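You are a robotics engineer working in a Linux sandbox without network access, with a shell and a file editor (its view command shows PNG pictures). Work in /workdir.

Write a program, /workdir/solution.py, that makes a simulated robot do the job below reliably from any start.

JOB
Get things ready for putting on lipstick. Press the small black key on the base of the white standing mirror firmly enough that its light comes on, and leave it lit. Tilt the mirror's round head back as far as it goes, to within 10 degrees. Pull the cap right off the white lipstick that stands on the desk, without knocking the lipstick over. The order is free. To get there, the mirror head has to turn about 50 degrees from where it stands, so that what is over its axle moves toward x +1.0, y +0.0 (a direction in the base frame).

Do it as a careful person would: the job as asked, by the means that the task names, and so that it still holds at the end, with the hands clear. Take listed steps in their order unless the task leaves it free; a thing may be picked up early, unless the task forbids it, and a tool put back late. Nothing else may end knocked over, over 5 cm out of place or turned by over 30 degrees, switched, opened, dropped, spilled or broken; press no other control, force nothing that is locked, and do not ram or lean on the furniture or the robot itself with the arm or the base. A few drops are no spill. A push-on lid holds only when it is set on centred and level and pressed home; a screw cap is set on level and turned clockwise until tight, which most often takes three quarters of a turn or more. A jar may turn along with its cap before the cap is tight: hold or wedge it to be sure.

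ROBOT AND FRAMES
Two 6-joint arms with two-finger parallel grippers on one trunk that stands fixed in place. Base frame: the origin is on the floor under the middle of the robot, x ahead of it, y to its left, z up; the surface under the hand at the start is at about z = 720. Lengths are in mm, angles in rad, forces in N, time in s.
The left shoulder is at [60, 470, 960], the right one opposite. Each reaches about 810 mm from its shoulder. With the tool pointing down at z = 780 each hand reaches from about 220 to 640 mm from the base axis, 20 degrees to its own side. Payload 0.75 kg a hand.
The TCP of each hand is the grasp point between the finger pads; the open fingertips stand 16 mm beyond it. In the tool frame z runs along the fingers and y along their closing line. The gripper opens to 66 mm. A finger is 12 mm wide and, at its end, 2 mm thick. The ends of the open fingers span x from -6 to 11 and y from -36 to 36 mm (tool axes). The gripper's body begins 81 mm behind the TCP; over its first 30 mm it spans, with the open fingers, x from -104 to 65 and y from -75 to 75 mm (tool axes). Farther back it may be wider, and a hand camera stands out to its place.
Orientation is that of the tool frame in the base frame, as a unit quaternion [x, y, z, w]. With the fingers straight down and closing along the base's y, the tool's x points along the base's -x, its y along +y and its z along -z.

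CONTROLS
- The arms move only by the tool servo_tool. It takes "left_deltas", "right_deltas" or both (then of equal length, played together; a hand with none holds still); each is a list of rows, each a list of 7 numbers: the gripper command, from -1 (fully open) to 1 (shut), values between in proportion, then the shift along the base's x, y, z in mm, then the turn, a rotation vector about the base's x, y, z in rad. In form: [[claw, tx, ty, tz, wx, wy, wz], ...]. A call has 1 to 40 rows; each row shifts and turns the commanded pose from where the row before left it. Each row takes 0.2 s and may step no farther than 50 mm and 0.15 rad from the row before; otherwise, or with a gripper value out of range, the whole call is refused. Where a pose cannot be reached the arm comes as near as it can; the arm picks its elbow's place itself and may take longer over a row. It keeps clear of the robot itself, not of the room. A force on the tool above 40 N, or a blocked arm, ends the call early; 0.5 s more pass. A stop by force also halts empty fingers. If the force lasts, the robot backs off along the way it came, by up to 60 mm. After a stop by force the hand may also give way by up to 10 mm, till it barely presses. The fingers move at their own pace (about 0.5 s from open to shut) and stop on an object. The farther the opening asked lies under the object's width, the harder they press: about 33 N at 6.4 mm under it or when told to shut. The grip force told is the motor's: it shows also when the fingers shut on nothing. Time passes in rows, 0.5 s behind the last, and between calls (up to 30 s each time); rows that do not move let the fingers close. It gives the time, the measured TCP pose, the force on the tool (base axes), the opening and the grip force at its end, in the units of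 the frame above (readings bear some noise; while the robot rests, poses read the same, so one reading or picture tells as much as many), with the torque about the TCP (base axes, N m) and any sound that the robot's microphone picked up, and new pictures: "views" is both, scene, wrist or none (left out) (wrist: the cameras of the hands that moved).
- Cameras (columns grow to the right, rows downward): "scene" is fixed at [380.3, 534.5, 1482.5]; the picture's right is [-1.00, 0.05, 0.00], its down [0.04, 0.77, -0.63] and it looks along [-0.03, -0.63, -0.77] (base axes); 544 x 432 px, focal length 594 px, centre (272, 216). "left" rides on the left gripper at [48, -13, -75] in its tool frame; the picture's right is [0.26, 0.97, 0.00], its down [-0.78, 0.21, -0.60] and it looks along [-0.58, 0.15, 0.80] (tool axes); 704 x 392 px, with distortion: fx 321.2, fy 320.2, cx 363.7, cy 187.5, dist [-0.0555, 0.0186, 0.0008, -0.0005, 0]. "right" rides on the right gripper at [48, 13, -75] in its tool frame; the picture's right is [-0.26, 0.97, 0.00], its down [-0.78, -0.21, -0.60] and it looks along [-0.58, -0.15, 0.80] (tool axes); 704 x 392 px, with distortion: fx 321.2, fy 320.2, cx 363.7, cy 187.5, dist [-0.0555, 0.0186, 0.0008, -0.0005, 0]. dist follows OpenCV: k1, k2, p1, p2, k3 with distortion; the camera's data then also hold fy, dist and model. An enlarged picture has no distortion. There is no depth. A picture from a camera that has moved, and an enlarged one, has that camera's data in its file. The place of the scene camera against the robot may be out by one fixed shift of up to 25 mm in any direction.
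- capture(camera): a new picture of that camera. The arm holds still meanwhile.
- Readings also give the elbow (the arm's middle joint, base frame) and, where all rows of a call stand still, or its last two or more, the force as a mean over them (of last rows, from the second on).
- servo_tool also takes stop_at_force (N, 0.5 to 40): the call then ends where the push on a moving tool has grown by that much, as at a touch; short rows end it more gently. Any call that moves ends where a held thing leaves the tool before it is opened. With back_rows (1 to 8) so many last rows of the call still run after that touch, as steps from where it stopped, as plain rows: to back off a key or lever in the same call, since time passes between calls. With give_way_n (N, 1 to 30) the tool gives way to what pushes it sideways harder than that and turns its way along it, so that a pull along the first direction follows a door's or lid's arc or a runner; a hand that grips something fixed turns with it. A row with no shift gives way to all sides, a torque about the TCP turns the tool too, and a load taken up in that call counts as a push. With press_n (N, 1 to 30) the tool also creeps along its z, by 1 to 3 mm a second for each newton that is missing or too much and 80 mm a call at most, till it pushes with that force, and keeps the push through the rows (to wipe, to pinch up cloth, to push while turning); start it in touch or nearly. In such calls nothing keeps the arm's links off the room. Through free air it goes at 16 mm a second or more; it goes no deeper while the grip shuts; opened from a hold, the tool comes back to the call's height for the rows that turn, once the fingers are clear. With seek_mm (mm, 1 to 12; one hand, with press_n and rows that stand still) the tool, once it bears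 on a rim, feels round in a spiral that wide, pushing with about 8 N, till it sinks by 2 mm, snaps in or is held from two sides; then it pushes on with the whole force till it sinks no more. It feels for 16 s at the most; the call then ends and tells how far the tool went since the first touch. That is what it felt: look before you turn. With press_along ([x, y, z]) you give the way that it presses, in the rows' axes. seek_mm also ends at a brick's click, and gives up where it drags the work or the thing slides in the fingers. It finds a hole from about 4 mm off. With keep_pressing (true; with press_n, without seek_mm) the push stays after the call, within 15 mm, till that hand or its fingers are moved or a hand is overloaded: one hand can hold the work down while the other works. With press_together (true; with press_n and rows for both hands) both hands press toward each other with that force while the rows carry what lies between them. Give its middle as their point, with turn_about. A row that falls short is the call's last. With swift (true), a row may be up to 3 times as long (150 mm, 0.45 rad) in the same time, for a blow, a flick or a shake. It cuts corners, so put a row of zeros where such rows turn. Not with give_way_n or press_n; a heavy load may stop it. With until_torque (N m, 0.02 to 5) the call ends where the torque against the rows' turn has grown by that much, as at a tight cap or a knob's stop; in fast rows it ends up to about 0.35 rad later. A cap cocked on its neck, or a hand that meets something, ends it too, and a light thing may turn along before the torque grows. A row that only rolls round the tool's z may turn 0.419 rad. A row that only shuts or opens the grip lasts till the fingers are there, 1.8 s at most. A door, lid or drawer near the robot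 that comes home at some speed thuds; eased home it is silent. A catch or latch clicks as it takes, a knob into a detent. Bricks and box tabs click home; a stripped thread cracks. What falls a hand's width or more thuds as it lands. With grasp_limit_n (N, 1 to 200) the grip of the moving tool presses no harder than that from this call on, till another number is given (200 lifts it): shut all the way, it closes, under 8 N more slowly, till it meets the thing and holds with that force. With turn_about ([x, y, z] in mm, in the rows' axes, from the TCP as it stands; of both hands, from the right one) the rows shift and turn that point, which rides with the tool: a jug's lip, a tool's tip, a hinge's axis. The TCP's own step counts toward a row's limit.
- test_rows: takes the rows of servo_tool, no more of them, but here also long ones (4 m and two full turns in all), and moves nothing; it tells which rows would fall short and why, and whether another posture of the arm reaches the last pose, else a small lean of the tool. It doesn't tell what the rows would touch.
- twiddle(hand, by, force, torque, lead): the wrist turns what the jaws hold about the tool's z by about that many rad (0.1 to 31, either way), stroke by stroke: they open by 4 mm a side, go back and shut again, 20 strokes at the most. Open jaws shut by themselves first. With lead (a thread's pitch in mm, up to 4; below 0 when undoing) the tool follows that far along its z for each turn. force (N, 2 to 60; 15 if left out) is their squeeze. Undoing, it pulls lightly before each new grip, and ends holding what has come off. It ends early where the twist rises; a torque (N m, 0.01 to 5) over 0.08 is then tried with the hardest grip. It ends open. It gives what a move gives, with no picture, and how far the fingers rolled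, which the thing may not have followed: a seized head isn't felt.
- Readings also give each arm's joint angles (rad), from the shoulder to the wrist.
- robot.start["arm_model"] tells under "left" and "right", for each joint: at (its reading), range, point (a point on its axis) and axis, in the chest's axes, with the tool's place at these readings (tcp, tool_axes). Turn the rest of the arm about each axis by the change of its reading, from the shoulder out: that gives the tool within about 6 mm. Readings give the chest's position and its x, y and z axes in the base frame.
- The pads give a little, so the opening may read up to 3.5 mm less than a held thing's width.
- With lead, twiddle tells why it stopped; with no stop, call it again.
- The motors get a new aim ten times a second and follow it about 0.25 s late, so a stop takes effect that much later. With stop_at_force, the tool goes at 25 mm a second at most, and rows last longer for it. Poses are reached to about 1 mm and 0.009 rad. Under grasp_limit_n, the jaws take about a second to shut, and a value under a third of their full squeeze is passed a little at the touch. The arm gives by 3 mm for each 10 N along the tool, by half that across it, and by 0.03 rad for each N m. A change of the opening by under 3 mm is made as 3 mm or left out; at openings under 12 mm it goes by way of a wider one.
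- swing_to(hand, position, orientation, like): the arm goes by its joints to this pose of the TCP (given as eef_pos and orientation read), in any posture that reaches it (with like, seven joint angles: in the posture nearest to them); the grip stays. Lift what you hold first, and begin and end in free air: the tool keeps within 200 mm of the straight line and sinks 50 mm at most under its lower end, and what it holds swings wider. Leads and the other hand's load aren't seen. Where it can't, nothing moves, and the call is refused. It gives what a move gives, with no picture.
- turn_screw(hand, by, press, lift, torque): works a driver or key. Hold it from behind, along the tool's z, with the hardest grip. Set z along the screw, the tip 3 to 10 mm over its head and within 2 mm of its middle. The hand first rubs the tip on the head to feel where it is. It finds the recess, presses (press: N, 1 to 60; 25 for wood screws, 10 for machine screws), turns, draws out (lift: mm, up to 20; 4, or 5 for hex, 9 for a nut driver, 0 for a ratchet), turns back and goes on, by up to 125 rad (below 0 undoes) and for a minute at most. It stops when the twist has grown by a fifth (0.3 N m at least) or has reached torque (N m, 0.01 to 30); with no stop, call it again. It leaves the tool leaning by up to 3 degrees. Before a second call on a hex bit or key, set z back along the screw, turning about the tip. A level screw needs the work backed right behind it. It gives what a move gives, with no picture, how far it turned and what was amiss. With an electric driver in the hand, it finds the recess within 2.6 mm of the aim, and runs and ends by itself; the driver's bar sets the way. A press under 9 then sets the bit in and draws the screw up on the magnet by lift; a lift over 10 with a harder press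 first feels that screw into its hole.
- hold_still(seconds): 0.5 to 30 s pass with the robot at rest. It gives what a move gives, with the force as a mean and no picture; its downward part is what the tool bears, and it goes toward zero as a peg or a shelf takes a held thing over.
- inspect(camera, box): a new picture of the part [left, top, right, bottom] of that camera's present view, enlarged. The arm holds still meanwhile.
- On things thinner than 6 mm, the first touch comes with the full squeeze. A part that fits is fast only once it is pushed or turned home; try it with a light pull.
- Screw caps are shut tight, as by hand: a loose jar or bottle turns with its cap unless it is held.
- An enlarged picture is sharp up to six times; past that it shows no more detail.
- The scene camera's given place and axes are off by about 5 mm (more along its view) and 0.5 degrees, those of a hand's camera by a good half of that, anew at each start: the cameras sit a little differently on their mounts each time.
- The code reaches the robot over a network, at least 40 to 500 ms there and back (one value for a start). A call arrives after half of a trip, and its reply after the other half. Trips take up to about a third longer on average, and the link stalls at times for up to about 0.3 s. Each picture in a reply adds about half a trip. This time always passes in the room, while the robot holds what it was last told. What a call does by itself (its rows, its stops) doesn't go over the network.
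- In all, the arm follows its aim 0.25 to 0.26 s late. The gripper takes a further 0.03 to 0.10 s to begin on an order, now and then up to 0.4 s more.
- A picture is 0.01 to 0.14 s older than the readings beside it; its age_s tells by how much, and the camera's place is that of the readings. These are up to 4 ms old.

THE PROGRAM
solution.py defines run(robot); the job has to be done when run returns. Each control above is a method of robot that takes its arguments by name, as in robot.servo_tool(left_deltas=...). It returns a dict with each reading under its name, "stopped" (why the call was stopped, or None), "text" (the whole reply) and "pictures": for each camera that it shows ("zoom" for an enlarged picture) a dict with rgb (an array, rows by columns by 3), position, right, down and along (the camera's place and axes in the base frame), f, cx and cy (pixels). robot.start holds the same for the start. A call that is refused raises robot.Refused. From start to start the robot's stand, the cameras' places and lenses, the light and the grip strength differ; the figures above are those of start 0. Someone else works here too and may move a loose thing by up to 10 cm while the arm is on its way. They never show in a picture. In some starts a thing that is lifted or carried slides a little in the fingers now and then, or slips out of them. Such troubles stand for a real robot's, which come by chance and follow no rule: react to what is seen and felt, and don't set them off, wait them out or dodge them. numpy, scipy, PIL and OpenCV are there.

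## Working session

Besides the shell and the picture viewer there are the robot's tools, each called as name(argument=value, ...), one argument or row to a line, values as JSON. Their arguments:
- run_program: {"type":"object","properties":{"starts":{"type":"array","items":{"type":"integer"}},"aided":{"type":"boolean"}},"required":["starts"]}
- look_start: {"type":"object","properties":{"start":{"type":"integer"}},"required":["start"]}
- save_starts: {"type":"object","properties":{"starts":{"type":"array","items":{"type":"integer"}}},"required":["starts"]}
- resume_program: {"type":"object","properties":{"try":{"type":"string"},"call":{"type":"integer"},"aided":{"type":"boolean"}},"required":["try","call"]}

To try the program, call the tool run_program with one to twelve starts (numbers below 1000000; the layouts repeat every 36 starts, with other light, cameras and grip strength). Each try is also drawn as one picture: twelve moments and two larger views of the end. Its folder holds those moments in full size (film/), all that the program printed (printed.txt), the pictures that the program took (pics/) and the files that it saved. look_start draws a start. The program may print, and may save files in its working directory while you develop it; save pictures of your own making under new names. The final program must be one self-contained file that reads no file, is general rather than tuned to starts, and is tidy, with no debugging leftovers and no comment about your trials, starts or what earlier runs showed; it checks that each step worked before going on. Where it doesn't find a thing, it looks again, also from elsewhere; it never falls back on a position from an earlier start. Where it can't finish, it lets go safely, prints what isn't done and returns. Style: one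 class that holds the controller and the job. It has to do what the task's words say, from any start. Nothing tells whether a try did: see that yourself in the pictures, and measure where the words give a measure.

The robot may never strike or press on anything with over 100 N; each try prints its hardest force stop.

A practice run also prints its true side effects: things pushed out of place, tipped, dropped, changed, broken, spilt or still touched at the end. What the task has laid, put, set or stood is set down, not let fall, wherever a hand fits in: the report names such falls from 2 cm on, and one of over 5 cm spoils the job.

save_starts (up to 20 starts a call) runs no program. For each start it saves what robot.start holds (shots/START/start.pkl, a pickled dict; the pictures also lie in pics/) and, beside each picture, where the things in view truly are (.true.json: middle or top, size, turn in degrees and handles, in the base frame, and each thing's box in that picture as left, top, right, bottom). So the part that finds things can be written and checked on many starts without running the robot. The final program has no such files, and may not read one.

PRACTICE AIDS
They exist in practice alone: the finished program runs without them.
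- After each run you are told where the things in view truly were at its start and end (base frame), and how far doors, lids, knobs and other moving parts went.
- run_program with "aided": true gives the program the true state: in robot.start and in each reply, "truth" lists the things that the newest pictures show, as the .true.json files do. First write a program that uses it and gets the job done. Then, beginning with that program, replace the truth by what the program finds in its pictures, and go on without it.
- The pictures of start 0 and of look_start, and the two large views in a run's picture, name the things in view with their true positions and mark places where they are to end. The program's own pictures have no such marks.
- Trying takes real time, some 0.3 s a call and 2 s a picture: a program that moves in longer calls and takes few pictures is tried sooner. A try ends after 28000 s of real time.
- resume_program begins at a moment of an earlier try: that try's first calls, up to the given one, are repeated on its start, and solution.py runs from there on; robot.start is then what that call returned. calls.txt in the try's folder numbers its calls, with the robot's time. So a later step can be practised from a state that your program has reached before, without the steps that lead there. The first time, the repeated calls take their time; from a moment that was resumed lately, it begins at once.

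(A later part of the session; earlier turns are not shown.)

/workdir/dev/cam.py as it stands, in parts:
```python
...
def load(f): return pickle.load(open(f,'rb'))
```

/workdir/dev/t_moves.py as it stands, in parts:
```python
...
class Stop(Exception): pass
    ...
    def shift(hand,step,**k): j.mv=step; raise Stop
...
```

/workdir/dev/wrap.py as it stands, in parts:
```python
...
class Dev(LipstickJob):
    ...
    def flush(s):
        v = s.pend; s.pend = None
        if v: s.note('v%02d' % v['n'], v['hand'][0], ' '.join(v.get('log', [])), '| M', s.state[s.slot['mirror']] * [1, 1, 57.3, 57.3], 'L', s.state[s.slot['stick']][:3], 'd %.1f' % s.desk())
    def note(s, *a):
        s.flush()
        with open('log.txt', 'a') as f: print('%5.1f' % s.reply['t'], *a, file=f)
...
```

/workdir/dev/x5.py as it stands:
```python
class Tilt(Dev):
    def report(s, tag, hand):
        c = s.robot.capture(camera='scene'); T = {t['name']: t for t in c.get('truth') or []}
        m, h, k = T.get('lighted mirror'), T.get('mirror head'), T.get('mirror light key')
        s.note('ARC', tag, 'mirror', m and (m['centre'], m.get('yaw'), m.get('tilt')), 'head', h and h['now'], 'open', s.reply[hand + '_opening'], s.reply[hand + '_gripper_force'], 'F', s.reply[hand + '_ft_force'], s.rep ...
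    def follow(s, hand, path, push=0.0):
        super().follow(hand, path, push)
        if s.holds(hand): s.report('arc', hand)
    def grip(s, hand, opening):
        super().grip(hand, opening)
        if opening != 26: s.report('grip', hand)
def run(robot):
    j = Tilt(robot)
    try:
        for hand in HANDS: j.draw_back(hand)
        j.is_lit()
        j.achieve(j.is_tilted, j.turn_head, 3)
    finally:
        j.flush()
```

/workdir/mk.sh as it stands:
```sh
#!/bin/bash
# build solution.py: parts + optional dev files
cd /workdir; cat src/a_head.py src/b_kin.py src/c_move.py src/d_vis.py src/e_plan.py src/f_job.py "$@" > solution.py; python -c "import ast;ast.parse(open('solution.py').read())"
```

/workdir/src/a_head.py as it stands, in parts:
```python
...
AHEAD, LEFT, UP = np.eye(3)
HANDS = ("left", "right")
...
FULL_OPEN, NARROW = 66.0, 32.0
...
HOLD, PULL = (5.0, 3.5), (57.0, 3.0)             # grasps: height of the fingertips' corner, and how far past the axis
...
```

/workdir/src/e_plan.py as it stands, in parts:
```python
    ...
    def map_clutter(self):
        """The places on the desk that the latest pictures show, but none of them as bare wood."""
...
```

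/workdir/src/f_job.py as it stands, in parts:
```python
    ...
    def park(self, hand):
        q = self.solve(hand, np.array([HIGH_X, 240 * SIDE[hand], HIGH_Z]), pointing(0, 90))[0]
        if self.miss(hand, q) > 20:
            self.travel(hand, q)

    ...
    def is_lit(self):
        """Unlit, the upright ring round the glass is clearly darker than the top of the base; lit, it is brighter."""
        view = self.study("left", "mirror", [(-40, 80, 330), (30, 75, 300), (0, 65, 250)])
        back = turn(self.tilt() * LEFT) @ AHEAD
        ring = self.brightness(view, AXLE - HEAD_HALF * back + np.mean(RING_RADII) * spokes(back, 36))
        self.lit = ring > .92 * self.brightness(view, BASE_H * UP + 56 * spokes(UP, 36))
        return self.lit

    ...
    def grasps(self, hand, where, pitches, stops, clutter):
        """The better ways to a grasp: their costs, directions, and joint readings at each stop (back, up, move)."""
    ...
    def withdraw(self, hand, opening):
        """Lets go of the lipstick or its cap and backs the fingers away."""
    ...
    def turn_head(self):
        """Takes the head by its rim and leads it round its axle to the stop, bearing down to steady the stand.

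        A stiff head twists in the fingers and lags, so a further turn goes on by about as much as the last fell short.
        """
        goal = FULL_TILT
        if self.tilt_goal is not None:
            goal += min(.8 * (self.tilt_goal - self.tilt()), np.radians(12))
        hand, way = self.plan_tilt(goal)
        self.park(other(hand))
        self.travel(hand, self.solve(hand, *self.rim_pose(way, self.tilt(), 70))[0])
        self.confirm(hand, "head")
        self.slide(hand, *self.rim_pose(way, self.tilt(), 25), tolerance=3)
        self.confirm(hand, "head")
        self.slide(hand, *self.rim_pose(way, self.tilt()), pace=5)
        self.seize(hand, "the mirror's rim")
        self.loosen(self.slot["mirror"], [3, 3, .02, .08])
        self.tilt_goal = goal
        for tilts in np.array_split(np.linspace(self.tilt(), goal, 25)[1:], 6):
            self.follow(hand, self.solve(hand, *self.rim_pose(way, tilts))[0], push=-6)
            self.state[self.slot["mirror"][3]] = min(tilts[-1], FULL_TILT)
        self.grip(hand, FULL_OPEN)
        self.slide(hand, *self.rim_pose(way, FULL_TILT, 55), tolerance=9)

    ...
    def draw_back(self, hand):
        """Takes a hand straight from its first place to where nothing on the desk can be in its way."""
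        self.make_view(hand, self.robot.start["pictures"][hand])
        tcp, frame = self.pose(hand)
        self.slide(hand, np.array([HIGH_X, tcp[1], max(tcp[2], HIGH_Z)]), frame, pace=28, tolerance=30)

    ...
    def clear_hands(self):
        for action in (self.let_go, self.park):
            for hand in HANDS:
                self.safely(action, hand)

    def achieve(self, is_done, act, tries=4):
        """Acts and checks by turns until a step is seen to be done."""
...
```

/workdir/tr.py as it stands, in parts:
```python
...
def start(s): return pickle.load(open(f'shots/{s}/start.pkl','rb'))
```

run_program(
  starts=[277778,343434,114569],
  aided=true,
)

```text
start 277778: the program ran to its end; ended at 54 s after 44 calls; force stops 0; side effects: none; picture: runs/024_start277778/film.png
truly, at the start (base frame, mm): mirror light key middle [388.0, 80.0, 738.0], slid to -0.0 (shut 0.0, open 2.0); mirror head middle [431.0, 80.0, 930.0], turned to 10.0 degrees (shut -10.0, open 60.0); white-cased pink lipstick middle [420.0, -160.0, 735.0], turned 0.0 degrees; lighted mirror middle [430.0, 80.0, 831.0], turned -90.0 degrees; lid middle [500.0, 330.0, 847.0], turned 80.0 degrees; white-cased pink lipstick cap middle [420.0, -160.0, 771.0], turned 0.0 degrees; micellar water bottle middle [500.0, 330.0, 786.0], turned 80.0 degrees; foundation brush middle [600.0, 311.0, 804.0], turned -9.0 degrees; blending brush middle [582.0, 359.0, 804.0], turned -130.0 degrees; powder brush middle [560.0, 220.0, 736.0], turned 4.0 degrees; lipstick stand middle [525.0, -80.0, 739.0], turned 0.0 degrees; foundation pump middle [625.0, -72.0, 826.0], slid to -0.0 (shut 0.0, open 5.0); eyeshadow brush middle [633.0, 350.0, 804.0], turned 110.0 degrees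; tumbler middle [605.0, 340.0, 766.0], turned 0.0 degrees
truly, at the end (base frame, mm): mirror light key middle [387.0, 85.0, 738.0], slid to -0.0 (shut 0.0, open 2.0); mirror head middle [430.0, 82.0, 929.0], turned to 60.0 degrees (shut -10.0, open 60.0); white-cased pink lipstick middle [420.0, -160.0, 735.0], turned 0.0 degrees; lighted mirror middle [429.0, 83.0, 831.0], turned -93.0 degrees; white-cased pink lipstick cap middle [420.0, -160.0, 771.0], turned 0.0 degrees; lipstick stand middle [525.0, -80.0, 739.0], turned 0.0 degrees; micellar water bottle middle [500.0, 330.0, 786.0], turned 80.0 degrees; powder brush middle [560.0, 220.0, 736.0], turned 4.0 degrees; foundation brush middle [600.0, 311.0, 804.0], turned -9.0 degrees; foundation bottle middle [625.0, -70.0, 767.0], turned 0.0 degrees; white basket middle [550.0, -260.0, 748.0], turned 3.0 degrees; tumbler middle [605.0, 340.0, 766.0], turned 0.0 degrees; eyeshadow brush middle [633.0, 350.0, 804.0], turned 110.0 degrees
truly, parts that move: mirror light key slides from 0 (shut) to 2 (open) mm: -0 at the start, -0 to -0 on the way, -0 at the end; mirror head turns from -10 (shut) to 60 (open) degrees: 10 at the start, 10 to 60 on the way, 60 at the end; foundation pump slides from 0 (shut) to 5 (open) mm: -0 at the start, -0 to -0 on the way, -0 at the end; face drawer slides from 0 (shut) to 320 (open) mm: 0 at the start, 0 to 0 on the way, 0 at the end; eye drawer slides from 0 (shut) to 320 (open) mm: 0 at the start, 0 to 0 on the way, 0 at the end

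start 343434: the program ran to its end; ended at 57 s after 47 calls; force stops 0; side effects: none; picture: runs/024_start343434/film.png
truly, at the start (base frame, mm): mirror light key middle [388.0, 130.0, 738.0], slid to -0.0 (shut 0.0, open 2.0); mirror head middle [431.0, 130.0, 930.0], turned to 10.0 degrees (shut -10.0, open 60.0); white-cased pink lipstick middle [420.0, -110.0, 735.0], turned 0.0 degrees; lid middle [500.0, 380.0, 847.0], turned 80.0 degrees; micellar water bottle middle [500.0, 380.0, 786.0], turned 80.0 degrees; lighted mirror middle [430.0, 130.0, 831.0], turned -90.0 degrees; foundation brush middle [600.0, 361.0, 804.0], turned -9.0 degrees; blending brush middle [582.0, 409.0, 804.0], turned -130.0 degrees; white-cased pink lipstick cap middle [420.0, -110.0, 771.0], turned 0.0 degrees; eyeshadow brush middle [633.0, 400.0, 804.0], turned 110.0 degrees; powder brush middle [560.0, 270.0, 736.0], turned 4.0 degrees; tumbler middle [605.0, 390.0, 766.0], turned 0.0 degrees; dip dish middle [510.0, 490.0, 735.0], turned 0.0 degrees; lid middle [615.0, 510.0, 768.0], turned 70.0 degrees; makeup sponge middle [490.0, 575.0, 731.0]; lipstick stand middle [525.0, -30.0, 739.0], turned 0.0 degrees
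truly, at the end (base frame, mm): mirror light key middle [387.0, 133.0, 738.0], slid to -0.0 (shut 0.0, open 2.0); mirror head middle [430.0, 132.0, 929.0], turned to 60.0 degrees (shut -10.0, open 60.0); white-cased pink lipstick middle [420.0, -110.0, 735.0], turned 0.0 degrees; lighted mirror middle [429.0, 132.0, 831.0], turned -91.0 degrees; white-cased pink lipstick cap middle [420.0, -110.0, 771.0], turned 0.0 degrees; lid middle [500.0, 380.0, 847.0], turned 80.0 degrees; lipstick stand middle [525.0, -30.0, 739.0], turned 0.0 degrees; micellar water bottle middle [500.0, 380.0, 786.0], turned 80.0 degrees; powder brush middle [560.0, 270.0, 736.0], turned 4.0 degrees; foundation brush middle [600.0, 361.0, 804.0], turned -9.0 degrees; foundation bottle middle [625.0, -20.0, 767.0], turned 0.0 degrees; white basket middle [550.0, -210.0, 748.0], turned 3.0 degrees; tumbler middle [605.0, 390.0, 766.0], turned 0.0 degrees; eyeshadow brush middle [633.0, 400.0, 804.0], turned 110.0 degrees
truly, parts that move: mirror light key slides from 0 (shut) to 2 (open) mm: -0 at the start, -0 to -0 on the way, -0 at the end; mirror head turns from -10 (shut) to 60 (open) degrees: 10 at the start, 10 to 60 on the way, 60 at the end; foundation pump slides from 0 (shut) to 5 (open) mm: -0 at the start, -0 to -0 on the way, -0 at the end; face drawer slides from 0 (shut) to 320 (open) mm: 0 at the start, 0 to 0 on the way, 0 at the end; eye drawer slides from 0 (shut) to 320 (open) mm: 0 at the start, 0 to 0 on the way, 0 at the end

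start 114569: the program ran to its end; ended at 70 s after 49 calls; force stops 0; side effects: none; picture: runs/024_start114569/film.png
truly, at the start (base frame, mm): mirror light key middle [388.0, 180.0, 738.0], slid to -0.0 (shut 0.0, open 2.0); mirror head middle [431.0, 180.0, 930.0], turned to 10.0 degrees (shut -10.0, open 60.0); white-cased pink lipstick middle [420.0, -60.0, 735.0], turned 0.0 degrees; lid middle [500.0, 430.0, 847.0], turned 80.0 degrees; white-cased pink lipstick cap middle [420.0, -60.0, 771.0], turned 0.0 degrees; lighted mirror middle [430.0, 180.0, 831.0], turned -90.0 degrees; micellar water bottle middle [500.0, 430.0, 786.0], turned 80.0 degrees; foundation brush middle [600.0, 411.0, 804.0], turned -9.0 degrees; blending brush middle [582.0, 459.0, 804.0], turned -130.0 degrees; lipstick stand middle [525.0, 20.0, 739.0], turned 0.0 degrees; foundation pump middle [625.0, 28.0, 826.0], slid to -0.0 (shut 0.0, open 5.0); powder brush middle [560.0, 320.0, 736.0], turned 4.0 degrees; eyeshadow brush middle [633.0, 450.0, 804.0], turned 110.0 degrees; tumbler middle [605.0, 440.0, 766.0], turned 0.0 degrees; white basket middle [550.0, -160.0, 748.0], turned 3.0 degrees; foundation bottle middle [625.0, 30.0, 767.0], turned 0.0 degrees
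truly, at the end (base frame, mm): mirror light key middle [388.0, 185.0, 738.0], slid to -0.0 (shut 0.0, open 2.0); mirror head middle [431.0, 183.0, 929.0], turned to 60.0 degrees (shut -10.0, open 60.0); white-cased pink lipstick middle [420.0, -60.0, 735.0], turned 0.0 degrees; lighted mirror middle [430.0, 183.0, 831.0], turned -93.0 degrees; white-cased pink lipstick cap middle [420.0, -60.0, 771.0], turned 0.0 degrees; lipstick stand middle [525.0, 20.0, 739.0], turned 0.0 degrees; micellar water bottle middle [500.0, 430.0, 786.0], turned 80.0 degrees; powder brush middle [560.0, 320.0, 736.0], turned 4.0 degrees; foundation bottle middle [625.0, 30.0, 767.0], turned 0.0 degrees; tumbler middle [605.0, 440.0, 766.0], turned 0.0 degrees; white basket middle [550.0, -160.0, 748.0], turned 3.0 degrees; eyeshadow brush middle [633.0, 450.0, 804.0], turned 110.0 degrees
truly, parts that move: mirror light key slides from 0 (shut) to 2 (open) mm: -0 at the start, -0 to -0 on the way, -0 at the end; mirror head turns from -10 (shut) to 60 (open) degrees: 10 at the start, 10 to 60 on the way, 60 at the end; foundation pump slides from 0 (shut) to 5 (open) mm: -0 at the start, -0 to -0 on the way, -0 at the end; eye drawer slides from 0 (shut) to 320 (open) mm: 0 at the start, 0 to 0 on the way, 0 at the end
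```

```bash
cd /workdir && for d in runs/024*; do grep -E "ARC|plan_tilt|head" $d/log.txt | cut -c1-170; echo; done
```

```text
 25.5 v06 l mirr 0.95 head 0.97 | M [429.7 190.8   1.1   9.9] L [0. 0. 0.] d 718.8
 25.5 plan_tilt ('left', (1, 56, 35)) 60.0
 30.7 v07 l head 0.97 | M [430.  190.5   0.8  10. ] L [0. 0. 0.] d 718.6
 35.1 v08 l head 0.92 | M [430.  190.6   0.8  10. ] L [0. 0. 0.] d 718.4
 44.6 ARC grip mirror ([430.0, 181.0, 831.0], -91.0, 0) head 10.0 open 17.6 32.7 F [-5.0, -0.9, -4.3] [0.01, -0.36, 0.57]
 46.6 ARC arc mirror ([430.0, 185.0, 832.0], -92.0, 1) head 11.3 open 18.4 33.1 F [-13.8, -1.7, 12.7] [-0.37, -0.77, 0.35]
 48.6 ARC arc mirror ([429.0, 184.0, 831.0], -92.0, 0) head 23.7 open 18.0 32.6 F [-16.7, 3.6, 17.8] [0.0, -0.58, -0.08]
 50.6 ARC arc mirror ([429.0, 184.0, 831.0], -92.0, 0) head 34.3 open 18.0 33.1 F [-20.7, 5.8, 18.7] [0.17, -0.3, 0.03]
 52.5 ARC arc mirror ([430.0, 183.0, 831.0], -92.0, 0) head 44.2 open 17.6 32.6 F [-20.8, 7.2, 18.9] [0.17, -0.11, 0.01]
 54.4 ARC arc mirror ([430.0, 183.0, 831.0], -92.0, 0) head 52.4 open 17.6 33.2 F [-21.1, 6.3, 18.9] [0.04, -0.12, -0.02]
 56.4 ARC arc mirror ([431.0, 183.0, 831.0], -93.0, 0) head 60.0 open 17.6 33.0 F [-19.8, 5.8, 18.7] [0.35, -0.4, 0.03]
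 58.4 ARC grip mirror ([430.0, 183.0, 831.0], -93.0, 0) head 60.0 open 65.5 0.0 F [-4.5, 0.5, 3.8] [-0.2, 0.12, -0.13]
 69.8 v10 l mirr 0.96 head 0.98 | M [430.3 194.1  -1.7  60.3] L [0. 0. 0.] d 718.5

 19.9 v06 l mirr 0.96 head 0.95 | M [435.6  79.   -0.3   9.9] L [0. 0. 0.] d 717.5
 19.9 plan_tilt ('left', (1, 56, 35)) 60.0
 24.1 v07 l head 1.00 | M [435.9  78.6  -0.7   9.9] L [0. 0. 0.] d 717.0
 27.6 v08 l head 0.97 | M [435.9  78.4  -0.7  10. ] L [0. 0. 0.] d 717.2
 32.1 ARC grip mirror ([430.0, 80.0, 831.0], -90.0, 0) head 10.0 open 17.8 20.9 F [-13.6, 6.4, 0.2] [-0.2, 0.26, -0.22]
 33.5 ARC arc mirror ([430.0, 83.0, 832.0], -92.0, 1) head 10.0 open 18.5 21.0 F [-13.6, 1.8, 15.3] [-0.43, -0.52, 0.23]
 35.0 ARC arc mirror ([432.0, 83.0, 833.0], -92.0, 2) head 15.2 open 20.6 20.5 F [-16.8, 6.5, 19.4] [0.19, -0.59, 0.23]
 36.5 ARC arc mirror ([431.0, 83.0, 832.0], -93.0, 1) head 28.3 open 19.6 21.3 F [-17.9, 6.7, 20.3] [0.12, -0.4, 0.24]
 38.0 ARC arc mirror ([429.0, 82.0, 831.0], -93.0, 0) head 41.1 open 18.9 21.2 F [-18.9, 6.1, 19.5] [0.12, -0.23, 0.19]
 39.6 ARC arc mirror ([429.0, 82.0, 831.0], -93.0, 0) head 50.7 open 18.2 21.1 F [-19.3, 5.8, 20.3] [0.09, -0.16, 0.19]
 41.0 ARC arc mirror ([429.0, 83.0, 831.0], -93.0, 0) head 60.0 open 17.8 21.3 F [-18.5, 4.8, 19.2] [-0.02, -0.28, 0.27]
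 43.2 ARC grip mirror ([429.0, 83.0, 831.0], -93.0, 0) head 60.0 open 65.8 0.0 F [-0.1, 0.6, -0.1] [0.06, -0.05, 0.11]
 53.4 v10 l mirr 0.97 head 1.00 | M [435.3  80.9  -3.8  60.3] L [0. 0. 0.] d 717.1

 21.4 v06 l mirr 0.97 head 1.00 | M [425.3 119.2  -1.5   9.9] L [0. 0. 0.] d 717.7
 21.4 plan_tilt ('left', (1, 56, 35)) 60.0
 26.2 v07 l head 0.96 | M [425.3 119.2  -1.8  10. ] L [0. 0. 0.] d 715.8
 29.7 v08 l head 0.66 | M [425.2 119.   -2.   10. ] L [0. 0. 0.] d 716.2
 36.3 ARC grip mirror ([429.0, 130.0, 831.0], -90.0, 0) head 10.0 open 17.6 33.1 F [-12.0, 2.1, -0.2] [0.25, -0.15, 0.13]
 37.8 ARC arc mirror ([429.0, 133.0, 832.0], -92.0, 1) head 13.5 open 17.6 33.1 F [-10.8, -1.0, 11.7] [-0.63, -0.57, 0.28]
 39.3 ARC arc mirror ([429.0, 132.0, 831.0], -91.0, 0) head 25.9 open 17.6 32.7 F [-9.9, 1.6, 14.2] [0.24, -0.54, 0.19]
 40.8 ARC arc mirror ([429.0, 132.0, 831.0], -91.0, 0) head 35.1 open 17.6 32.8 F [-11.9, 1.7, 14.7] [0.11, -0.4, 0.13]
 42.3 ARC arc mirror ([429.0, 132.0, 831.0], -91.0, 0) head 44.0 open 17.6 32.6 F [-14.1, 4.2, 13.5] [-0.09, -0.27, 0.14]
 43.8 ARC arc mirror ([429.0, 132.0, 831.0], -91.0, 0) head 52.6 open 17.6 33.2 F [-15.6, 4.4, 11.1] [-0.08, -0.27, 0.31]
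 45.4 ARC arc mirror ([430.0, 132.0, 831.0], -91.0, 0) head 60.0 open 17.3 33.1 F [-17.6, 6.0, 10.0] [0.17, -0.61, 0.26]
 46.9 ARC grip mirror ([429.0, 132.0, 831.0], -91.0, 0) head 60.0 open 65.9 0.0 F [-7.5, 2.3, 3.4] [-0.12, 0.17, -0.22]
 57.2 v10 l mirr 0.96 head 0.98 | M [425.1 121.   -3.   60.3] L [0. 0. 0.] d 716.0
```

```bash
cd /workdir && sed -i 's/\[0\], push=-6)$/[0], push=-4)/' src/f_job.py && grep -n "push=-4" src/f_job.py && ./mk.sh dev/wrap.py dev/x5.py
```

```text
308:            self.follow(hand, self.solve(hand, *self.rim_pose(way, tilts))[0], push=-4)
```

run_program(
  starts=[277778,288889,12,4004,17,136789],
  aided=true,
)

```text
start 277778: the program ran to its end; ended at 88 s after 74 calls; force stops 0; side effects: none; picture: runs/025_start277778/film.png
truly, at the start (base frame, mm): mirror light key middle [388.0, 80.0, 738.0], slid to -0.0 (shut 0.0, open 2.0); mirror head middle [431.0, 80.0, 930.0], turned to 10.0 degrees (shut -10.0, open 60.0); white-cased pink lipstick middle [420.0, -160.0, 735.0], turned 0.0 degrees; lighted mirror middle [430.0, 80.0, 831.0], turned -90.0 degrees; lid middle [500.0, 330.0, 847.0], turned 80.0 degrees; white-cased pink lipstick cap middle [420.0, -160.0, 771.0], turned 0.0 degrees; micellar water bottle middle [500.0, 330.0, 786.0], turned 80.0 degrees; foundation brush middle [600.0, 311.0, 804.0], turned -9.0 degrees; blending brush middle [582.0, 359.0, 804.0], turned -130.0 degrees; powder brush middle [560.0, 220.0, 736.0], turned 4.0 degrees; lipstick stand middle [525.0, -80.0, 739.0], turned 0.0 degrees; foundation pump middle [625.0, -72.0, 826.0], slid to -0.0 (shut 0.0, open 5.0); eyeshadow brush middle [633.0, 350.0, 804.0], turned 110.0 degrees; tumbler middle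 [605.0, 340.0, 766.0], turned 0.0 degrees
truly, at the end (base frame, mm): mirror light key middle [389.0, 89.0, 738.0], slid to -0.0 (shut 0.0, open 2.0); mirror head middle [431.0, 86.0, 929.0], turned to 60.0 degrees (shut -10.0, open 60.0); white-cased pink lipstick middle [420.0, -160.0, 735.0], turned 0.0 degrees; lighted mirror middle [431.0, 86.0, 831.0], turned -94.0 degrees; white-cased pink lipstick cap middle [420.0, -160.0, 771.0], turned 0.0 degrees; lid middle [500.0, 330.0, 847.0], turned 80.0 degrees; lipstick stand middle [525.0, -80.0, 739.0], turned 0.0 degrees; micellar water bottle middle [500.0, 330.0, 786.0], turned 80.0 degrees; powder brush middle [560.0, 220.0, 736.0], turned 4.0 degrees; foundation brush middle [600.0, 311.0, 804.0], turned -9.0 degrees; foundation bottle middle [625.0, -70.0, 767.0], turned 0.0 degrees; white basket middle [550.0, -260.0, 748.0], turned 3.0 degrees; tumbler middle [605.0, 340.0, 766.0], turned 0.0 degrees; eyeshadow brush middle [633.0, 350.0, 804.0], turned 110.0 degrees
truly, parts that move: mirror light key slides from 0 (shut) to 2 (open) mm: -0 at the start, -0 to -0 on the way, -0 at the end; mirror head turns from -10 (shut) to 60 (open) degrees: 10 at the start, 10 to 60 on the way, 60 at the end; foundation pump slides from 0 (shut) to 5 (open) mm: -0 at the start, -0 to -0 on the way, -0 at the end; face drawer slides from 0 (shut) to 320 (open) mm: 0 at the start, 0 to 0 on the way, 0 at the end; eye drawer slides from 0 (shut) to 320 (open) mm: 0 at the start, 0 to 0 on the way, 0 at the end

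start 288889: the program ran to its end; ended at 63 s after 46 calls; force stops 0; side effects: none; picture: runs/025_start288889/film.png
truly, at the start (base frame, mm): mirror light key middle [388.0, 130.0, 738.0], slid to -0.0 (shut 0.0, open 2.0); mirror head middle [431.0, 130.0, 930.0], turned to 10.0 degrees (shut -10.0, open 60.0); white-cased pink lipstick middle [420.0, -110.0, 735.0], turned 0.0 degrees; white-cased pink lipstick cap middle [420.0, -110.0, 771.0], turned 0.0 degrees; lighted mirror middle [430.0, 130.0, 831.0], turned -90.0 degrees; lid middle [500.0, 380.0, 847.0], turned 80.0 degrees; lipstick stand middle [525.0, -30.0, 739.0], turned 0.0 degrees; micellar water bottle middle [500.0, 380.0, 786.0], turned 80.0 degrees; foundation pump middle [625.0, -22.0, 826.0], slid to -0.0 (shut 0.0, open 5.0); foundation brush middle [600.0, 361.0, 804.0], turned -9.0 degrees
truly, at the end (base frame, mm): mirror light key middle [388.0, 134.0, 738.0], slid to -0.0 (shut 0.0, open 2.0); mirror head middle [431.0, 132.0, 929.0], turned to 57.7 degrees (shut -10.0, open 60.0); white-cased pink lipstick middle [420.0, -110.0, 735.0], turned 0.0 degrees; lighted mirror middle [430.0, 132.0, 831.0], turned -93.0 degrees; white-cased pink lipstick cap middle [420.0, -110.0, 771.0], turned 0.0 degrees; lid middle [500.0, 380.0, 847.0], turned 80.0 degrees; lipstick stand middle [525.0, -30.0, 739.0], turned 0.0 degrees; micellar water bottle middle [500.0, 380.0, 786.0], turned 80.0 degrees; powder brush middle [560.0, 270.0, 736.0], turned 4.0 degrees; foundation brush middle [600.0, 361.0, 804.0], turned -9.0 degrees; foundation bottle middle [625.0, -20.0, 767.0], turned 0.0 degrees; white basket middle [550.0, -210.0, 748.0], turned 3.0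 degrees; tumbler middle [605.0, 390.0, 766.0], turned 0.0 degrees; eyeshadow brush middle [633.0, 400.0, 804.0], turned 110.0 degrees
truly, parts that move: mirror light key slides from 0 (shut) to 2 (open) mm: -0 at the start, -0 to -0 on the way, -0 at the end; mirror head turns from -10 (shut) to 60 (open) degrees: 10 at the start, 10 to 57.7 on the way, 57.7 at the end; foundation pump slides from 0 (shut) to 5 (open) mm: -0 at the start, -0 to -0 on the way, -0 at the end; face drawer slides from 0 (shut) to 320 (open) mm: 0 at the start, 0 to 0 on the way, 0 at the end; eye drawer slides from 0 (shut) to 320 (open) mm: 0 at the start, 0 to 0 on the way, 0 at the end

start 12: the program ran to its end; ended at 61 s after 47 calls; force stops 0; side effects: none; picture: runs/025_start12/film.png
truly, at the start (base frame, mm): mirror light key middle [438.0, 180.0, 738.0], slid to -0.0 (shut 0.0, open 2.0); mirror head middle [481.0, 180.0, 930.0], turned to 10.0 degrees (shut -10.0, open 60.0); white-cased pink lipstick middle [470.0, -60.0, 735.0], turned 0.0 degrees; white-cased pink lipstick cap middle [470.0, -60.0, 771.0], turned 0.0 degrees; lid middle [550.0, 430.0, 847.0], turned 80.0 degrees; lighted mirror middle [480.0, 180.0, 831.0], turned -90.0 degrees; micellar water bottle middle [550.0, 430.0, 786.0], turned 80.0 degrees
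truly, at the end (base frame, mm): mirror light key middle [436.0, 185.0, 738.0], slid to -0.0 (shut 0.0, open 2.0); mirror head middle [479.0, 183.0, 929.0], turned to 60.0 degrees (shut -10.0, open 60.0); white-cased pink lipstick middle [470.0, -60.0, 735.0], turned 0.0 degrees; lighted mirror middle [478.0, 183.0, 831.0], turned -93.0 degrees; white-cased pink lipstick cap middle [470.0, -60.0, 771.0], turned 0.0 degrees; lipstick stand middle [575.0, 20.0, 739.0], turned 0.0 degrees; micellar water bottle middle [550.0, 430.0, 786.0], turned 80.0 degrees; powder brush middle [610.0, 320.0, 736.0], turned 4.0 degrees; foundation pump middle [675.0, 28.0, 826.0], slid to -0.0 (shut 0.0, open 5.0); foundation brush middle [650.0, 411.0, 804.0], turned -9.0 degrees; foundation bottle middle [675.0, 30.0, 767.0], turned 0.0 degrees; tumbler middle [655.0, 440.0, 766.0], turned 0.0 degrees; eyeshadow brush middle [683.0, 450.0, 804.0], turned 110.0 degrees
truly, parts that move: mirror light key slides from 0 (shut) to 2 (open) mm: -0 at the start, -0 to -0 on the way, -0 at the end; mirror head turns from -10 (shut) to 60 (open) degrees: 10 at the start, 10 to 60 on the way, 60 at the end; foundation pump slides from 0 (shut) to 5 (open) mm: -0 at the start, -0 to -0 on the way, -0 at the end

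start 4004: the program ran to its end; ended at 57 s after 45 calls; force stops 0; side effects: none; picture: runs/025_start4004/film.png
truly, at the start (base frame, mm): mirror light key middle [438.0, 180.0, 738.0], slid to -0.0 (shut 0.0, open 2.0); mirror head middle [481.0, 180.0, 930.0], turned to 10.0 degrees (shut -10.0, open 60.0); white-cased pink lipstick middle [470.0, -60.0, 735.0], turned 0.0 degrees; white-cased pink lipstick cap middle [470.0, -60.0, 771.0], turned 0.0 degrees; lid middle [550.0, 430.0, 847.0], turned 80.0 degrees; lighted mirror middle [480.0, 180.0, 831.0], turned -90.0 degrees; micellar water bottle middle [550.0, 430.0, 786.0], turned 80.0 degrees
truly, at the end (base frame, mm): mirror light key middle [438.0, 182.0, 738.0], slid to -0.0 (shut 0.0, open 2.0); mirror head middle [481.0, 182.0, 929.0], turned to 60.0 degrees (shut -10.0, open 60.0); white-cased pink lipstick middle [470.0, -60.0, 735.0], turned 0.0 degrees; lighted mirror middle [480.0, 182.0, 831.0], turned -91.0 degrees; white-cased pink lipstick cap middle [470.0, -60.0, 771.0], turned 0.0 degrees; lipstick stand middle [575.0, 20.0, 739.0], turned 0.0 degrees; micellar water bottle middle [550.0, 430.0, 786.0], turned 80.0 degrees; powder brush middle [610.0, 320.0, 736.0], turned 4.0 degrees; foundation brush middle [650.0, 411.0, 804.0], turned -9.0 degrees; foundation bottle middle [675.0, 30.0, 767.0], turned 0.0 degrees; tumbler middle [655.0, 440.0, 766.0], turned 0.0 degrees; eyeshadow brush middle [683.0, 450.0, 804.0], turned 110.0 degrees
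truly, parts that move: mirror light key slides from 0 (shut) to 2 (open) mm: -0 at the start, -0 to -0 on the way, -0 at the end; mirror head turns from -10 (shut) to 60 (open) degrees: 10 at the start, 10 to 60 on the way, 60 at the end; foundation pump slides from 0 (shut) to 5 (open) mm: -0 at the start, -0 to -0 on the way, -0 at the end; face drawer slides from 0 (shut) to 320 (open) mm: 0 at the start, 0 to 0 on the way, 0 at the end; eye drawer slides from 0 (shut) to 320 (open) mm: 0 at the start, 0 to 0 on the way, 0 at the end

start 17: the program ran to its end; ended at 58 s after 46 calls; force stops 0; side effects: none; picture: runs/025_start17/film.png
truly, at the start (base frame, mm): mirror light key middle [388.0, 180.0, 738.0], slid to -0.0 (shut 0.0, open 2.0); mirror head middle [431.0, 180.0, 930.0], turned to 10.0 degrees (shut -10.0, open 60.0); white-cased pink lipstick middle [420.0, -60.0, 735.0], turned 0.0 degrees; white-cased pink lipstick cap middle [420.0, -60.0, 771.0], turned 0.0 degrees; lid middle [500.0, 430.0, 847.0], turned 80.0 degrees; micellar water bottle middle [500.0, 430.0, 786.0], turned 80.0 degrees; lipstick stand middle [525.0, 20.0, 739.0], turned 0.0 degrees; foundation brush middle [600.0, 411.0, 804.0], turned -9.0 degrees; foundation pump middle [625.0, 28.0, 826.0], slid to -0.0 (shut 0.0, open 5.0); lighted mirror middle [430.0, 180.0, 831.0], turned -90.0 degrees; blending brush middle [582.0, 459.0, 804.0], turned -130.0 degrees; white basket middle [550.0, -160.0, 748.0], turned 3.0 degrees; foundation bottle middle [625.0, 30.0, 767.0], turned 0.0 degrees; eyeshadow brush middle [633.0, 450.0, 804.0], turned 110.0 degrees; powder brush middle [560.0, 320.0, 736.0], turned 4.0 degrees; tumbler middle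 [605.0, 440.0, 766.0], turned 0.0 degrees
truly, at the end (base frame, mm): mirror light key middle [387.0, 184.0, 738.0], slid to -0.0 (shut 0.0, open 2.0); mirror head middle [430.0, 183.0, 929.0], turned to 60.0 degrees (shut -10.0, open 60.0); white-cased pink lipstick middle [420.0, -60.0, 735.0], turned 0.0 degrees; lighted mirror middle [429.0, 183.0, 831.0], turned -92.0 degrees; white-cased pink lipstick cap middle [420.0, -60.0, 771.0], turned 0.0 degrees; lid middle [500.0, 430.0, 847.0], turned 80.0 degrees; lipstick stand middle [525.0, 20.0, 739.0], turned 0.0 degrees; micellar water bottle middle [500.0, 430.0, 786.0], turned 80.0 degrees; powder brush middle [560.0, 320.0, 736.0], turned 4.0 degrees; foundation pump middle [625.0, 28.0, 826.0], slid to -0.0 (shut 0.0, open 5.0); foundation brush middle [600.0, 411.0, 804.0], turned -9.0 degrees; foundation bottle middle [625.0, 30.0, 767.0], turned 0.0 degrees; tumbler middle [605.0, 440.0, 766.0], turned 0.0 degrees; white basket middle [550.0, -160.0, 748.0], turned 3.0 degrees; eyeshadow brush middle [633.0, 450.0, 804.0], turned 110.0 degrees
truly, parts that move: mirror light key slides from 0 (shut) to 2 (open) mm: -0 at the start, -0 to -0 on the way, -0 at the end; mirror head turns from -10 (shut) to 60 (open) degrees: 10 at the start, 10 to 60 on the way, 60 at the end; foundation pump slides from 0 (shut) to 5 (open) mm: -0 at the start, -0 to -0 on the way, -0 at the end; face drawer slides from 0 (shut) to 320 (open) mm: 0 at the start, 0 to 0 on the way, 0 at the end

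start 136789: the program ran to its end; ended at 58 s after 47 calls; force stops 0; side effects: none; picture: runs/025_start136789/film.png
truly, at the start (base frame, mm): mirror light key middle [388.0, 130.0, 738.0], slid to -0.0 (shut 0.0, open 2.0); mirror head middle [431.0, 130.0, 930.0], turned to 10.0 degrees (shut -10.0, open 60.0); white-cased pink lipstick middle [420.0, -110.0, 735.0], turned 0.0 degrees; white-cased pink lipstick cap middle [420.0, -110.0, 771.0], turned 0.0 degrees; lid middle [500.0, 380.0, 847.0], turned 80.0 degrees; lighted mirror middle [430.0, 130.0, 831.0], turned -90.0 degrees; lipstick stand middle [525.0, -30.0, 739.0], turned 0.0 degrees; foundation pump middle [625.0, -22.0, 826.0], slid to -0.0 (shut 0.0, open 5.0)
truly, at the end (base frame, mm): mirror light key middle [388.0, 135.0, 738.0], slid to -0.0 (shut 0.0, open 2.0); mirror head middle [431.0, 133.0, 929.0], turned to 60.0 degrees (shut -10.0, open 60.0); white-cased pink lipstick middle [420.0, -110.0, 735.0], turned 0.0 degrees; lighted mirror middle [430.0, 133.0, 831.0], turned -92.0 degrees; white-cased pink lipstick cap middle [420.0, -110.0, 771.0], turned 0.0 degrees; lipstick stand middle [525.0, -30.0, 739.0], turned 0.0 degrees; micellar water bottle middle [500.0, 380.0, 786.0], turned 80.0 degrees; powder brush middle [560.0, 270.0, 736.0], turned 4.0 degrees; foundation pump middle [625.0, -22.0, 826.0], slid to -0.0 (shut 0.0, open 5.0); foundation brush middle [600.0, 361.0, 804.0], turned -9.0 degrees; foundation bottle middle [625.0, -20.0, 767.0], turned 0.0 degrees; white basket middle [550.0, -210.0, 748.0], turned 3.0 degrees; tumbler middle [605.0, 390.0, 766.0], turned 0.0 degrees; eyeshadow brush middle [633.0, 400.0, 804.0], turned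 110.0 degrees
truly, parts that move: mirror light key slides from 0 (shut) to 2 (open) mm: -0 at the start, -0 to -0 on the way, -0 at the end; mirror head turns from -10 (shut) to 60 (open) degrees: 10 at the start, 10 to 60 on the way, 60 at the end; foundation pump slides from 0 (shut) to 5 (open) mm: -0 at the start, -0 to -0 on the way, -0 at the end; face drawer slides from 0 (shut) to 320 (open) mm: 0 at the start, 0 to 0 on the way, 0 at the end; eye drawer slides from 0 (shut) to 320 (open) mm: 0 at the start, 0 to 0 on the way, 0 at the end
```

```bash
cd /workdir && for d in runs/025*; do echo $d; grep -E "ARC|plan_tilt" $d/log.txt | cut -c1-120; done
```

```text
runs/025_start12
 23.5 plan_tilt ('left', (1, 56, 25)) 60.0
 38.7 ARC grip mirror ([480.0, 180.0, 831.0], -90.0, 0) head 10.0 open 17.8 23.7 F [6.3, -2.7, -0.4] [0.09, -0.31, 0.49]
 40.3 ARC arc mirror ([478.0, 183.0, 831.0], -92.0, 0) head 14.2 open 18.0 23.8 F [-13.5, -2.0, 7.9] [-0.32, -0.6, 0.43]
 41.9 ARC arc mirror ([478.0, 182.0, 831.0], -92.0, 0) head 26.1 open 17.8 23.8 F [-14.5, 0.8, 11.7] [-0.1, -0.3, 0.19]
 43.5 ARC arc mirror ([478.0, 182.0, 831.0], -92.0, 0) head 36.0 open 17.8 23.6 F [-17.2, 3.4, 12.5] [-0.13, -0.15, 0.05
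 45.2 ARC arc mirror ([478.0, 182.0, 831.0], -92.0, 0) head 45.0 open 17.6 24.0 F [-17.4, 3.8, 14.1] [-0.1, 0.06, -0.01]
 46.8 ARC arc mirror ([478.0, 183.0, 831.0], -92.0, 0) head 54.0 open 17.6 24.3 F [-19.8, 3.9, 14.7] [0.14, 0.08, 0.06]
 48.4 ARC arc mirror ([480.0, 183.0, 832.0], -93.0, 1) head 60.0 open 17.6 24.5 F [-21.0, 4.8, 16.6] [0.16, -0.24, 0.11]
 50.4 ARC grip mirror ([478.0, 183.0, 831.0], -93.0, 0) head 60.0 open 66.0 0.1 F [-18.2, 0.7, 2.5] [-0.05, -0.09, 0.14]
runs/025_start136789
 20.8 plan_tilt ('left', (1, 56, 35)) 60.0
 36.0 ARC grip mirror ([429.0, 131.0, 831.0], -89.0, 0) head 10.0 open 18.1 24.4 F [-4.3, 1.8, 0.7] [-0.14, 0.25, -0.19]
 37.6 ARC arc mirror ([429.0, 132.0, 831.0], -90.0, 0) head 14.9 open 18.1 23.8 F [-13.5, -0.7, 7.6] [-0.31, -0.41, 0.45
 39.2 ARC arc mirror ([429.0, 132.0, 831.0], -90.0, 0) head 26.3 open 17.9 23.9 F [-14.8, 0.4, 8.7] [0.13, -0.34, 0.28]
 40.8 ARC arc mirror ([429.0, 132.0, 831.0], -90.0, 0) head 35.4 open 17.9 23.7 F [-17.6, 2.6, 8.1] [-0.24, -0.21, 0.25]
 42.5 ARC arc mirror ([429.0, 132.0, 831.0], -91.0, 0) head 44.0 open 17.9 23.7 F [-20.9, 5.6, 8.8] [0.02, -0.13, 0.13]
 44.1 ARC arc mirror ([430.0, 132.0, 831.0], -91.0, 0) head 52.5 open 17.9 24.1 F [-21.1, 5.5, 8.1] [0.18, -0.13, 0.13]
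 45.7 ARC arc mirror ([431.0, 133.0, 831.0], -92.0, 0) head 60.0 open 17.9 24.1 F [-21.4, 5.1, 8.6] [0.29, -0.31, 0.22]
 47.3 ARC grip mirror ([430.0, 133.0, 831.0], -92.0, 0) head 60.0 open 66.0 0.0 F [-16.6, 3.1, 2.4] [-0.09, -0.01, 0.15]
runs/025_start17
 22.7 plan_tilt ('left', (1, 56, 35)) 60.0
 36.8 ARC grip mirror ([429.0, 181.0, 831.0], -90.0, 0) head 10.0 open 17.8 25.1 F [15.6, -1.7, 0.2] [-0.16, 0.0, 0.13]
 38.3 ARC arc mirror ([428.0, 183.0, 831.0], -91.0, 0) head 13.6 open 18.0 25.4 F [-13.0, -1.7, 5.8] [-0.22, -0.68, 0.43
 39.8 ARC arc mirror ([428.0, 183.0, 831.0], -91.0, 0) head 25.4 open 17.8 25.2 F [-16.2, 3.0, 9.9] [0.13, -0.38, 0.04]
 41.3 ARC arc mirror ([428.0, 183.0, 831.0], -91.0, 0) head 35.6 open 17.8 25.5 F [-18.6, 4.3, 11.5] [0.23, -0.16, 0.15]
 42.8 ARC arc mirror ([428.0, 183.0, 831.0], -91.0, 0) head 44.1 open 17.6 25.4 F [-19.0, 4.2, 10.3] [0.12, -0.17, 0.12]
 44.3 ARC arc mirror ([429.0, 183.0, 831.0], -92.0, 0) head 52.6 open 17.6 25.0 F [-18.3, 4.2, 11.3] [0.13, -0.19, 0.04]
 45.8 ARC arc mirror ([429.0, 183.0, 831.0], -92.0, 0) head 60.0 open 17.6 25.6 F [-20.3, 4.7, 11.1] [0.3, -0.36, 0.1]
 47.5 ARC grip mirror ([429.0, 183.0, 831.0], -92.0, 0) head 60.0 open 66.0 0.1 F [-16.4, 1.8, 3.1] [-0.18, 0.11, -0.12]
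runs/025_start277778
 20.1 plan_tilt ('left', (1, 56, 35)) 60.0
 33.4 ARC grip mirror ([429.0, 81.0, 831.0], -89.0, 0) head 10.0 open 18.2 21.0 F [-5.5, 1.5, 0.1] [0.12, -0.02, -0.05]
 34.8 ARC arc mirror ([430.0, 83.0, 832.0], -91.0, 0) head 10.0 open 18.9 21.1 F [-14.3, 4.2, 9.6] [-0.29, -0.63, 0.21]
 36.3 ARC arc mirror ([433.0, 83.0, 833.0], -91.0, 2) head 14.2 open 21.0 21.2 F [-15.3, 6.7, 12.3] [-0.08, -0.65, 0.32]
 37.8 ARC arc mirror ([432.0, 83.0, 833.0], -91.0, 2) head 24.0 open 21.0 21.1 F [-16.1, 7.8, 14.8] [0.17, -0.52, 0.22]
 39.5 ARC arc mirror ([431.0, 84.0, 832.0], -93.0, 1) head 34.7 open 20.6 20.6 F [-17.5, 8.1, 16.5] [0.09, -0.39, 0.22]
 40.9 ARC arc mirror ([430.0, 85.0, 831.0], -95.0, 0) head 45.5 open 19.9 21.1 F [-19.1, 9.0, 17.2] [0.16, -0.25, 0.19]
 42.4 ARC arc mirror ([430.0, 85.0, 831.0], -95.0, 0) head 54.4 open 19.6 20.7 F [-15.8, 7.3, 17.8] [0.24, -0.3, 0.15]
 44.1 ARC grip mirror ([430.0, 85.0, 831.0], -95.0, 0) head 54.5 open 66.1 0.0 F [0.6, 0.8, 0.6] [0.08, -0.06, 0.03]
 54.7 plan_tilt ('left', (1, 56, 25)) 64.2
 68.2 ARC grip mirror ([430.0, 85.0, 831.0], -94.0, 0) head 54.5 open 17.8 20.8 F [16.8, -2.4, 0.8] [-0.3, 0.07, -0.24]
 69.6 ARC arc mirror ([430.0, 86.0, 831.0], -94.0, 0) head 54.5 open 17.8 20.8 F [-9.0, -0.1, 8.3] [-0.37, -0.19, 0.49]
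 71.2 ARC arc mirror ([431.0, 86.0, 831.0], -94.0, 0) head 55.0 open 18.2 20.5 F [-15.8, 4.0, 11.0] [0.21, -0.6, 0.32]
 72.7 ARC arc mirror ([431.0, 86.0, 831.0], -94.0, 0) head 57.4 open 18.2 21.0 F [-17.6, 4.8, 10.3] [0.17, -0.48, 0.26]
 74.2 ARC arc mirror ([431.0, 86.0, 831.0], -94.0, 0) head 59.1 open 18.2 20.8 F [-4.0, 2.1, 10.6] [-0.17, -0.2, -0.33]
 75.7 ARC arc mirror ([431.0, 86.0, 832.0], -94.0, 1) head 60.0 open 18.2 21.0 F [-17.7, 5.4, 11.4] [0.22, -0.51, 0.29]
 77.1 ARC arc mirror ([432.0, 86.0, 832.0], -94.0, 1) head 60.0 open 18.5 21.0 F [-16.2, 5.3, 12.4] [0.2, -0.59, 0.24]
 78.8 ARC grip mirror ([431.0, 86.0, 831.0], -94.0, 0) head 60.0 open 66.1 0.1 F [0.5, 0.4, -0.3] [0.13, -0.04, 0.08]
runs/025_start288889
 22.3 plan_tilt ('left', (1, 56, 35)) 60.0
 37.4 ARC grip mirror ([430.0, 130.0, 831.0], -90.0, 0) head 10.0 open 17.9 21.8 F [1.9, 2.2, 5.8] [-0.06, 0.08, -0.2]
 39.2 ARC arc mirror ([430.0, 133.0, 832.0], -92.0, 0) head 10.6 open 18.5 22.2 F [-15.3, 1.4, 8.3] [-0.27, -0.76, 0.35]
 41.1 ARC arc mirror ([429.0, 132.0, 831.0], -91.0, 0) head 22.0 open 18.8 21.8 F [-16.2, 5.2, 11.6] [0.19, -0.59, 0.16]
 43.0 ARC arc mirror ([431.0, 132.0, 832.0], -91.0, 1) head 29.4 open 18.8 22.0 F [-17.1, 5.4, 12.6] [0.12, -0.48, 0.17]
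 44.9 ARC arc mirror ([430.0, 132.0, 832.0], -92.0, 1) head 39.7 open 18.8 21.7 F [-18.9, 7.7, 12.7] [0.26, -0.35, 0.19]
 46.7 ARC arc mirror ([430.0, 132.0, 831.0], -93.0, 0) head 48.6 open 18.5 23.0 F [-19.7, 7.2, 13.7] [0.23, -0.32, 0.18]
 48.6 ARC arc mirror ([430.0, 132.0, 831.0], -93.0, 0) head 57.7 open 18.5 22.1 F [-20.5, 6.0, 13.9] [0.11, -0.34, 0.26]
 50.7 ARC grip mirror ([430.0, 132.0, 831.0], -93.0, 0) head 57.7 open 66.1 0.1 F [-8.3, 2.5, 3.4] [-0.22, 0.22, -0.27]
runs/025_start4004
 21.9 plan_tilt ('left', (1, 56, 25)) 60.0
 36.1 ARC grip mirror ([480.0, 180.0, 831.0], -90.0, 0) head 10.0 open 18.0 25.1 F [6.4, -0.2, 1.5] [0.0, 0.08, -0.26]
 37.6 ARC arc mirror ([480.0, 182.0, 831.0], -91.0, 0) head 14.7 open 18.4 25.1 F [-11.2, -2.2, 15.8] [-0.43, -0.54, 0.3
 39.1 ARC arc mirror ([480.0, 181.0, 831.0], -91.0, 0) head 25.1 open 18.2 24.6 F [-11.7, -1.5, 14.3] [-0.23, -0.36, 0.4
 40.8 ARC arc mirror ([480.0, 181.0, 831.0], -91.0, 0) head 35.2 open 18.0 25.0 F [-13.4, 0.1, 15.5] [0.04, -0.26, 0.29]
 42.3 ARC arc mirror ([480.0, 182.0, 831.0], -92.0, 0) head 43.7 open 18.0 24.3 F [-14.5, -2.1, 12.2] [0.02, -0.27, 0.24
 43.8 ARC arc mirror ([480.0, 181.0, 831.0], -91.0, 0) head 52.0 open 17.9 24.3 F [-14.3, -1.3, 13.2] [0.26, -0.23, 0.26
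 45.5 ARC arc mirror ([480.0, 182.0, 831.0], -91.0, 0) head 60.0 open 18.0 24.7 F [-15.2, -0.1, 11.4] [0.24, -0.47, 0.38
 47.6 ARC grip mirror ([480.0, 182.0, 831.0], -91.0, 0) head 60.0 open 66.0 0.0 F [-3.7, 0.2, 1.0] [0.05, -0.02, 0.04]
```

```bash
cd /workdir && sed -i 's/\[0\], push=-4)$/[0], push=-5)/' src/f_job.py && cat > dev/x6.py <<'EOF'
MOVES = [(-70, 0), (0, -90), (0, 80), (60, -20), (-60, 60), (-50, -70), (45, 35), (40, -60)]
class Moved(Dev):
    done = False
    def take(s, hand, where, way, opening):
        if not s.done:
            s.done = True
            move = np.r_[MOVES[INDEX(s.robot)], 0.]
            s.note('STAGING', move)
            old = s.state[s.slot['stick']].copy(); cov = s.cov.copy()
            stops = [(30, 15, 0), (0, 0, 0), (0, 0, move / 2), (0, 0, move), (30, 15, move)]
            costs, ways, _ = s.grasps('right', HOLD, (35,), stops, s.map_clutter())
            if not len(ways): print('cannot stage', move); return super().take(hand, where, way, opening)
            super().take('right', HOLD, ways[0], FULL_OPEN)
            old = s.state[s.slot['stick']].copy()
            s.shift('right', move - UP, pace=5, push=-3, tolerance=3)
            s.state[s.slot['stick'][:3]] += move
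            s.withdraw('right', 44); s.park('right')
            s.state[s.slot['stick']] = old
            s.note('STAGED'); print('staged', move)
        return super().take(hand, where, way, opening)
def INDEX(robot):
    return int(abs(robot.start['right_eef_pos'][0] * 10 + robot.start['left_eef_pos'][1] * 10)) % len(MOVES)
def run(robot):
    j = Moved(robot)
    try:
        for hand in HANDS: j.draw_back(hand)
        j.is_lit()
        print('uncapped', j.achieve(j.is_uncapped, j.uncap))
        j.clear_hands()
    finally:
        j.flush()
EOF
./mk.sh dev/wrap.py dev/x6.py; python - <<'EOF'
import pickle
for n in range(36):
    s=pickle.load(open(f'/workdir/shots/{n}/start.pkl','rb'))
    print(n, int(abs(s['right_eef_pos'][0]*10+s['left_eef_pos'][1]*10))%8, end=' | ')
EOF
```

```text
0 7 | 1 5 | 2 7 | 3 4 | 4 6 | 5 3 | 6 3 | 7 5 | 8 2 | 9 3 | 10 0 | 11 6 | 12 1 | 13 6 | 14 4 | 15 3 | 16 5 | 17 7 | 18 5 | 19 4 | 20 3 | 21 7 | 22 4 | 23 1 | 24 1 | 25 0 | 26 6 | 27 6 | 28 4 | 29 2 | 30 3 | 31 1 | 32 3 | 33 3 | 34 7 | 35 4 | 
```

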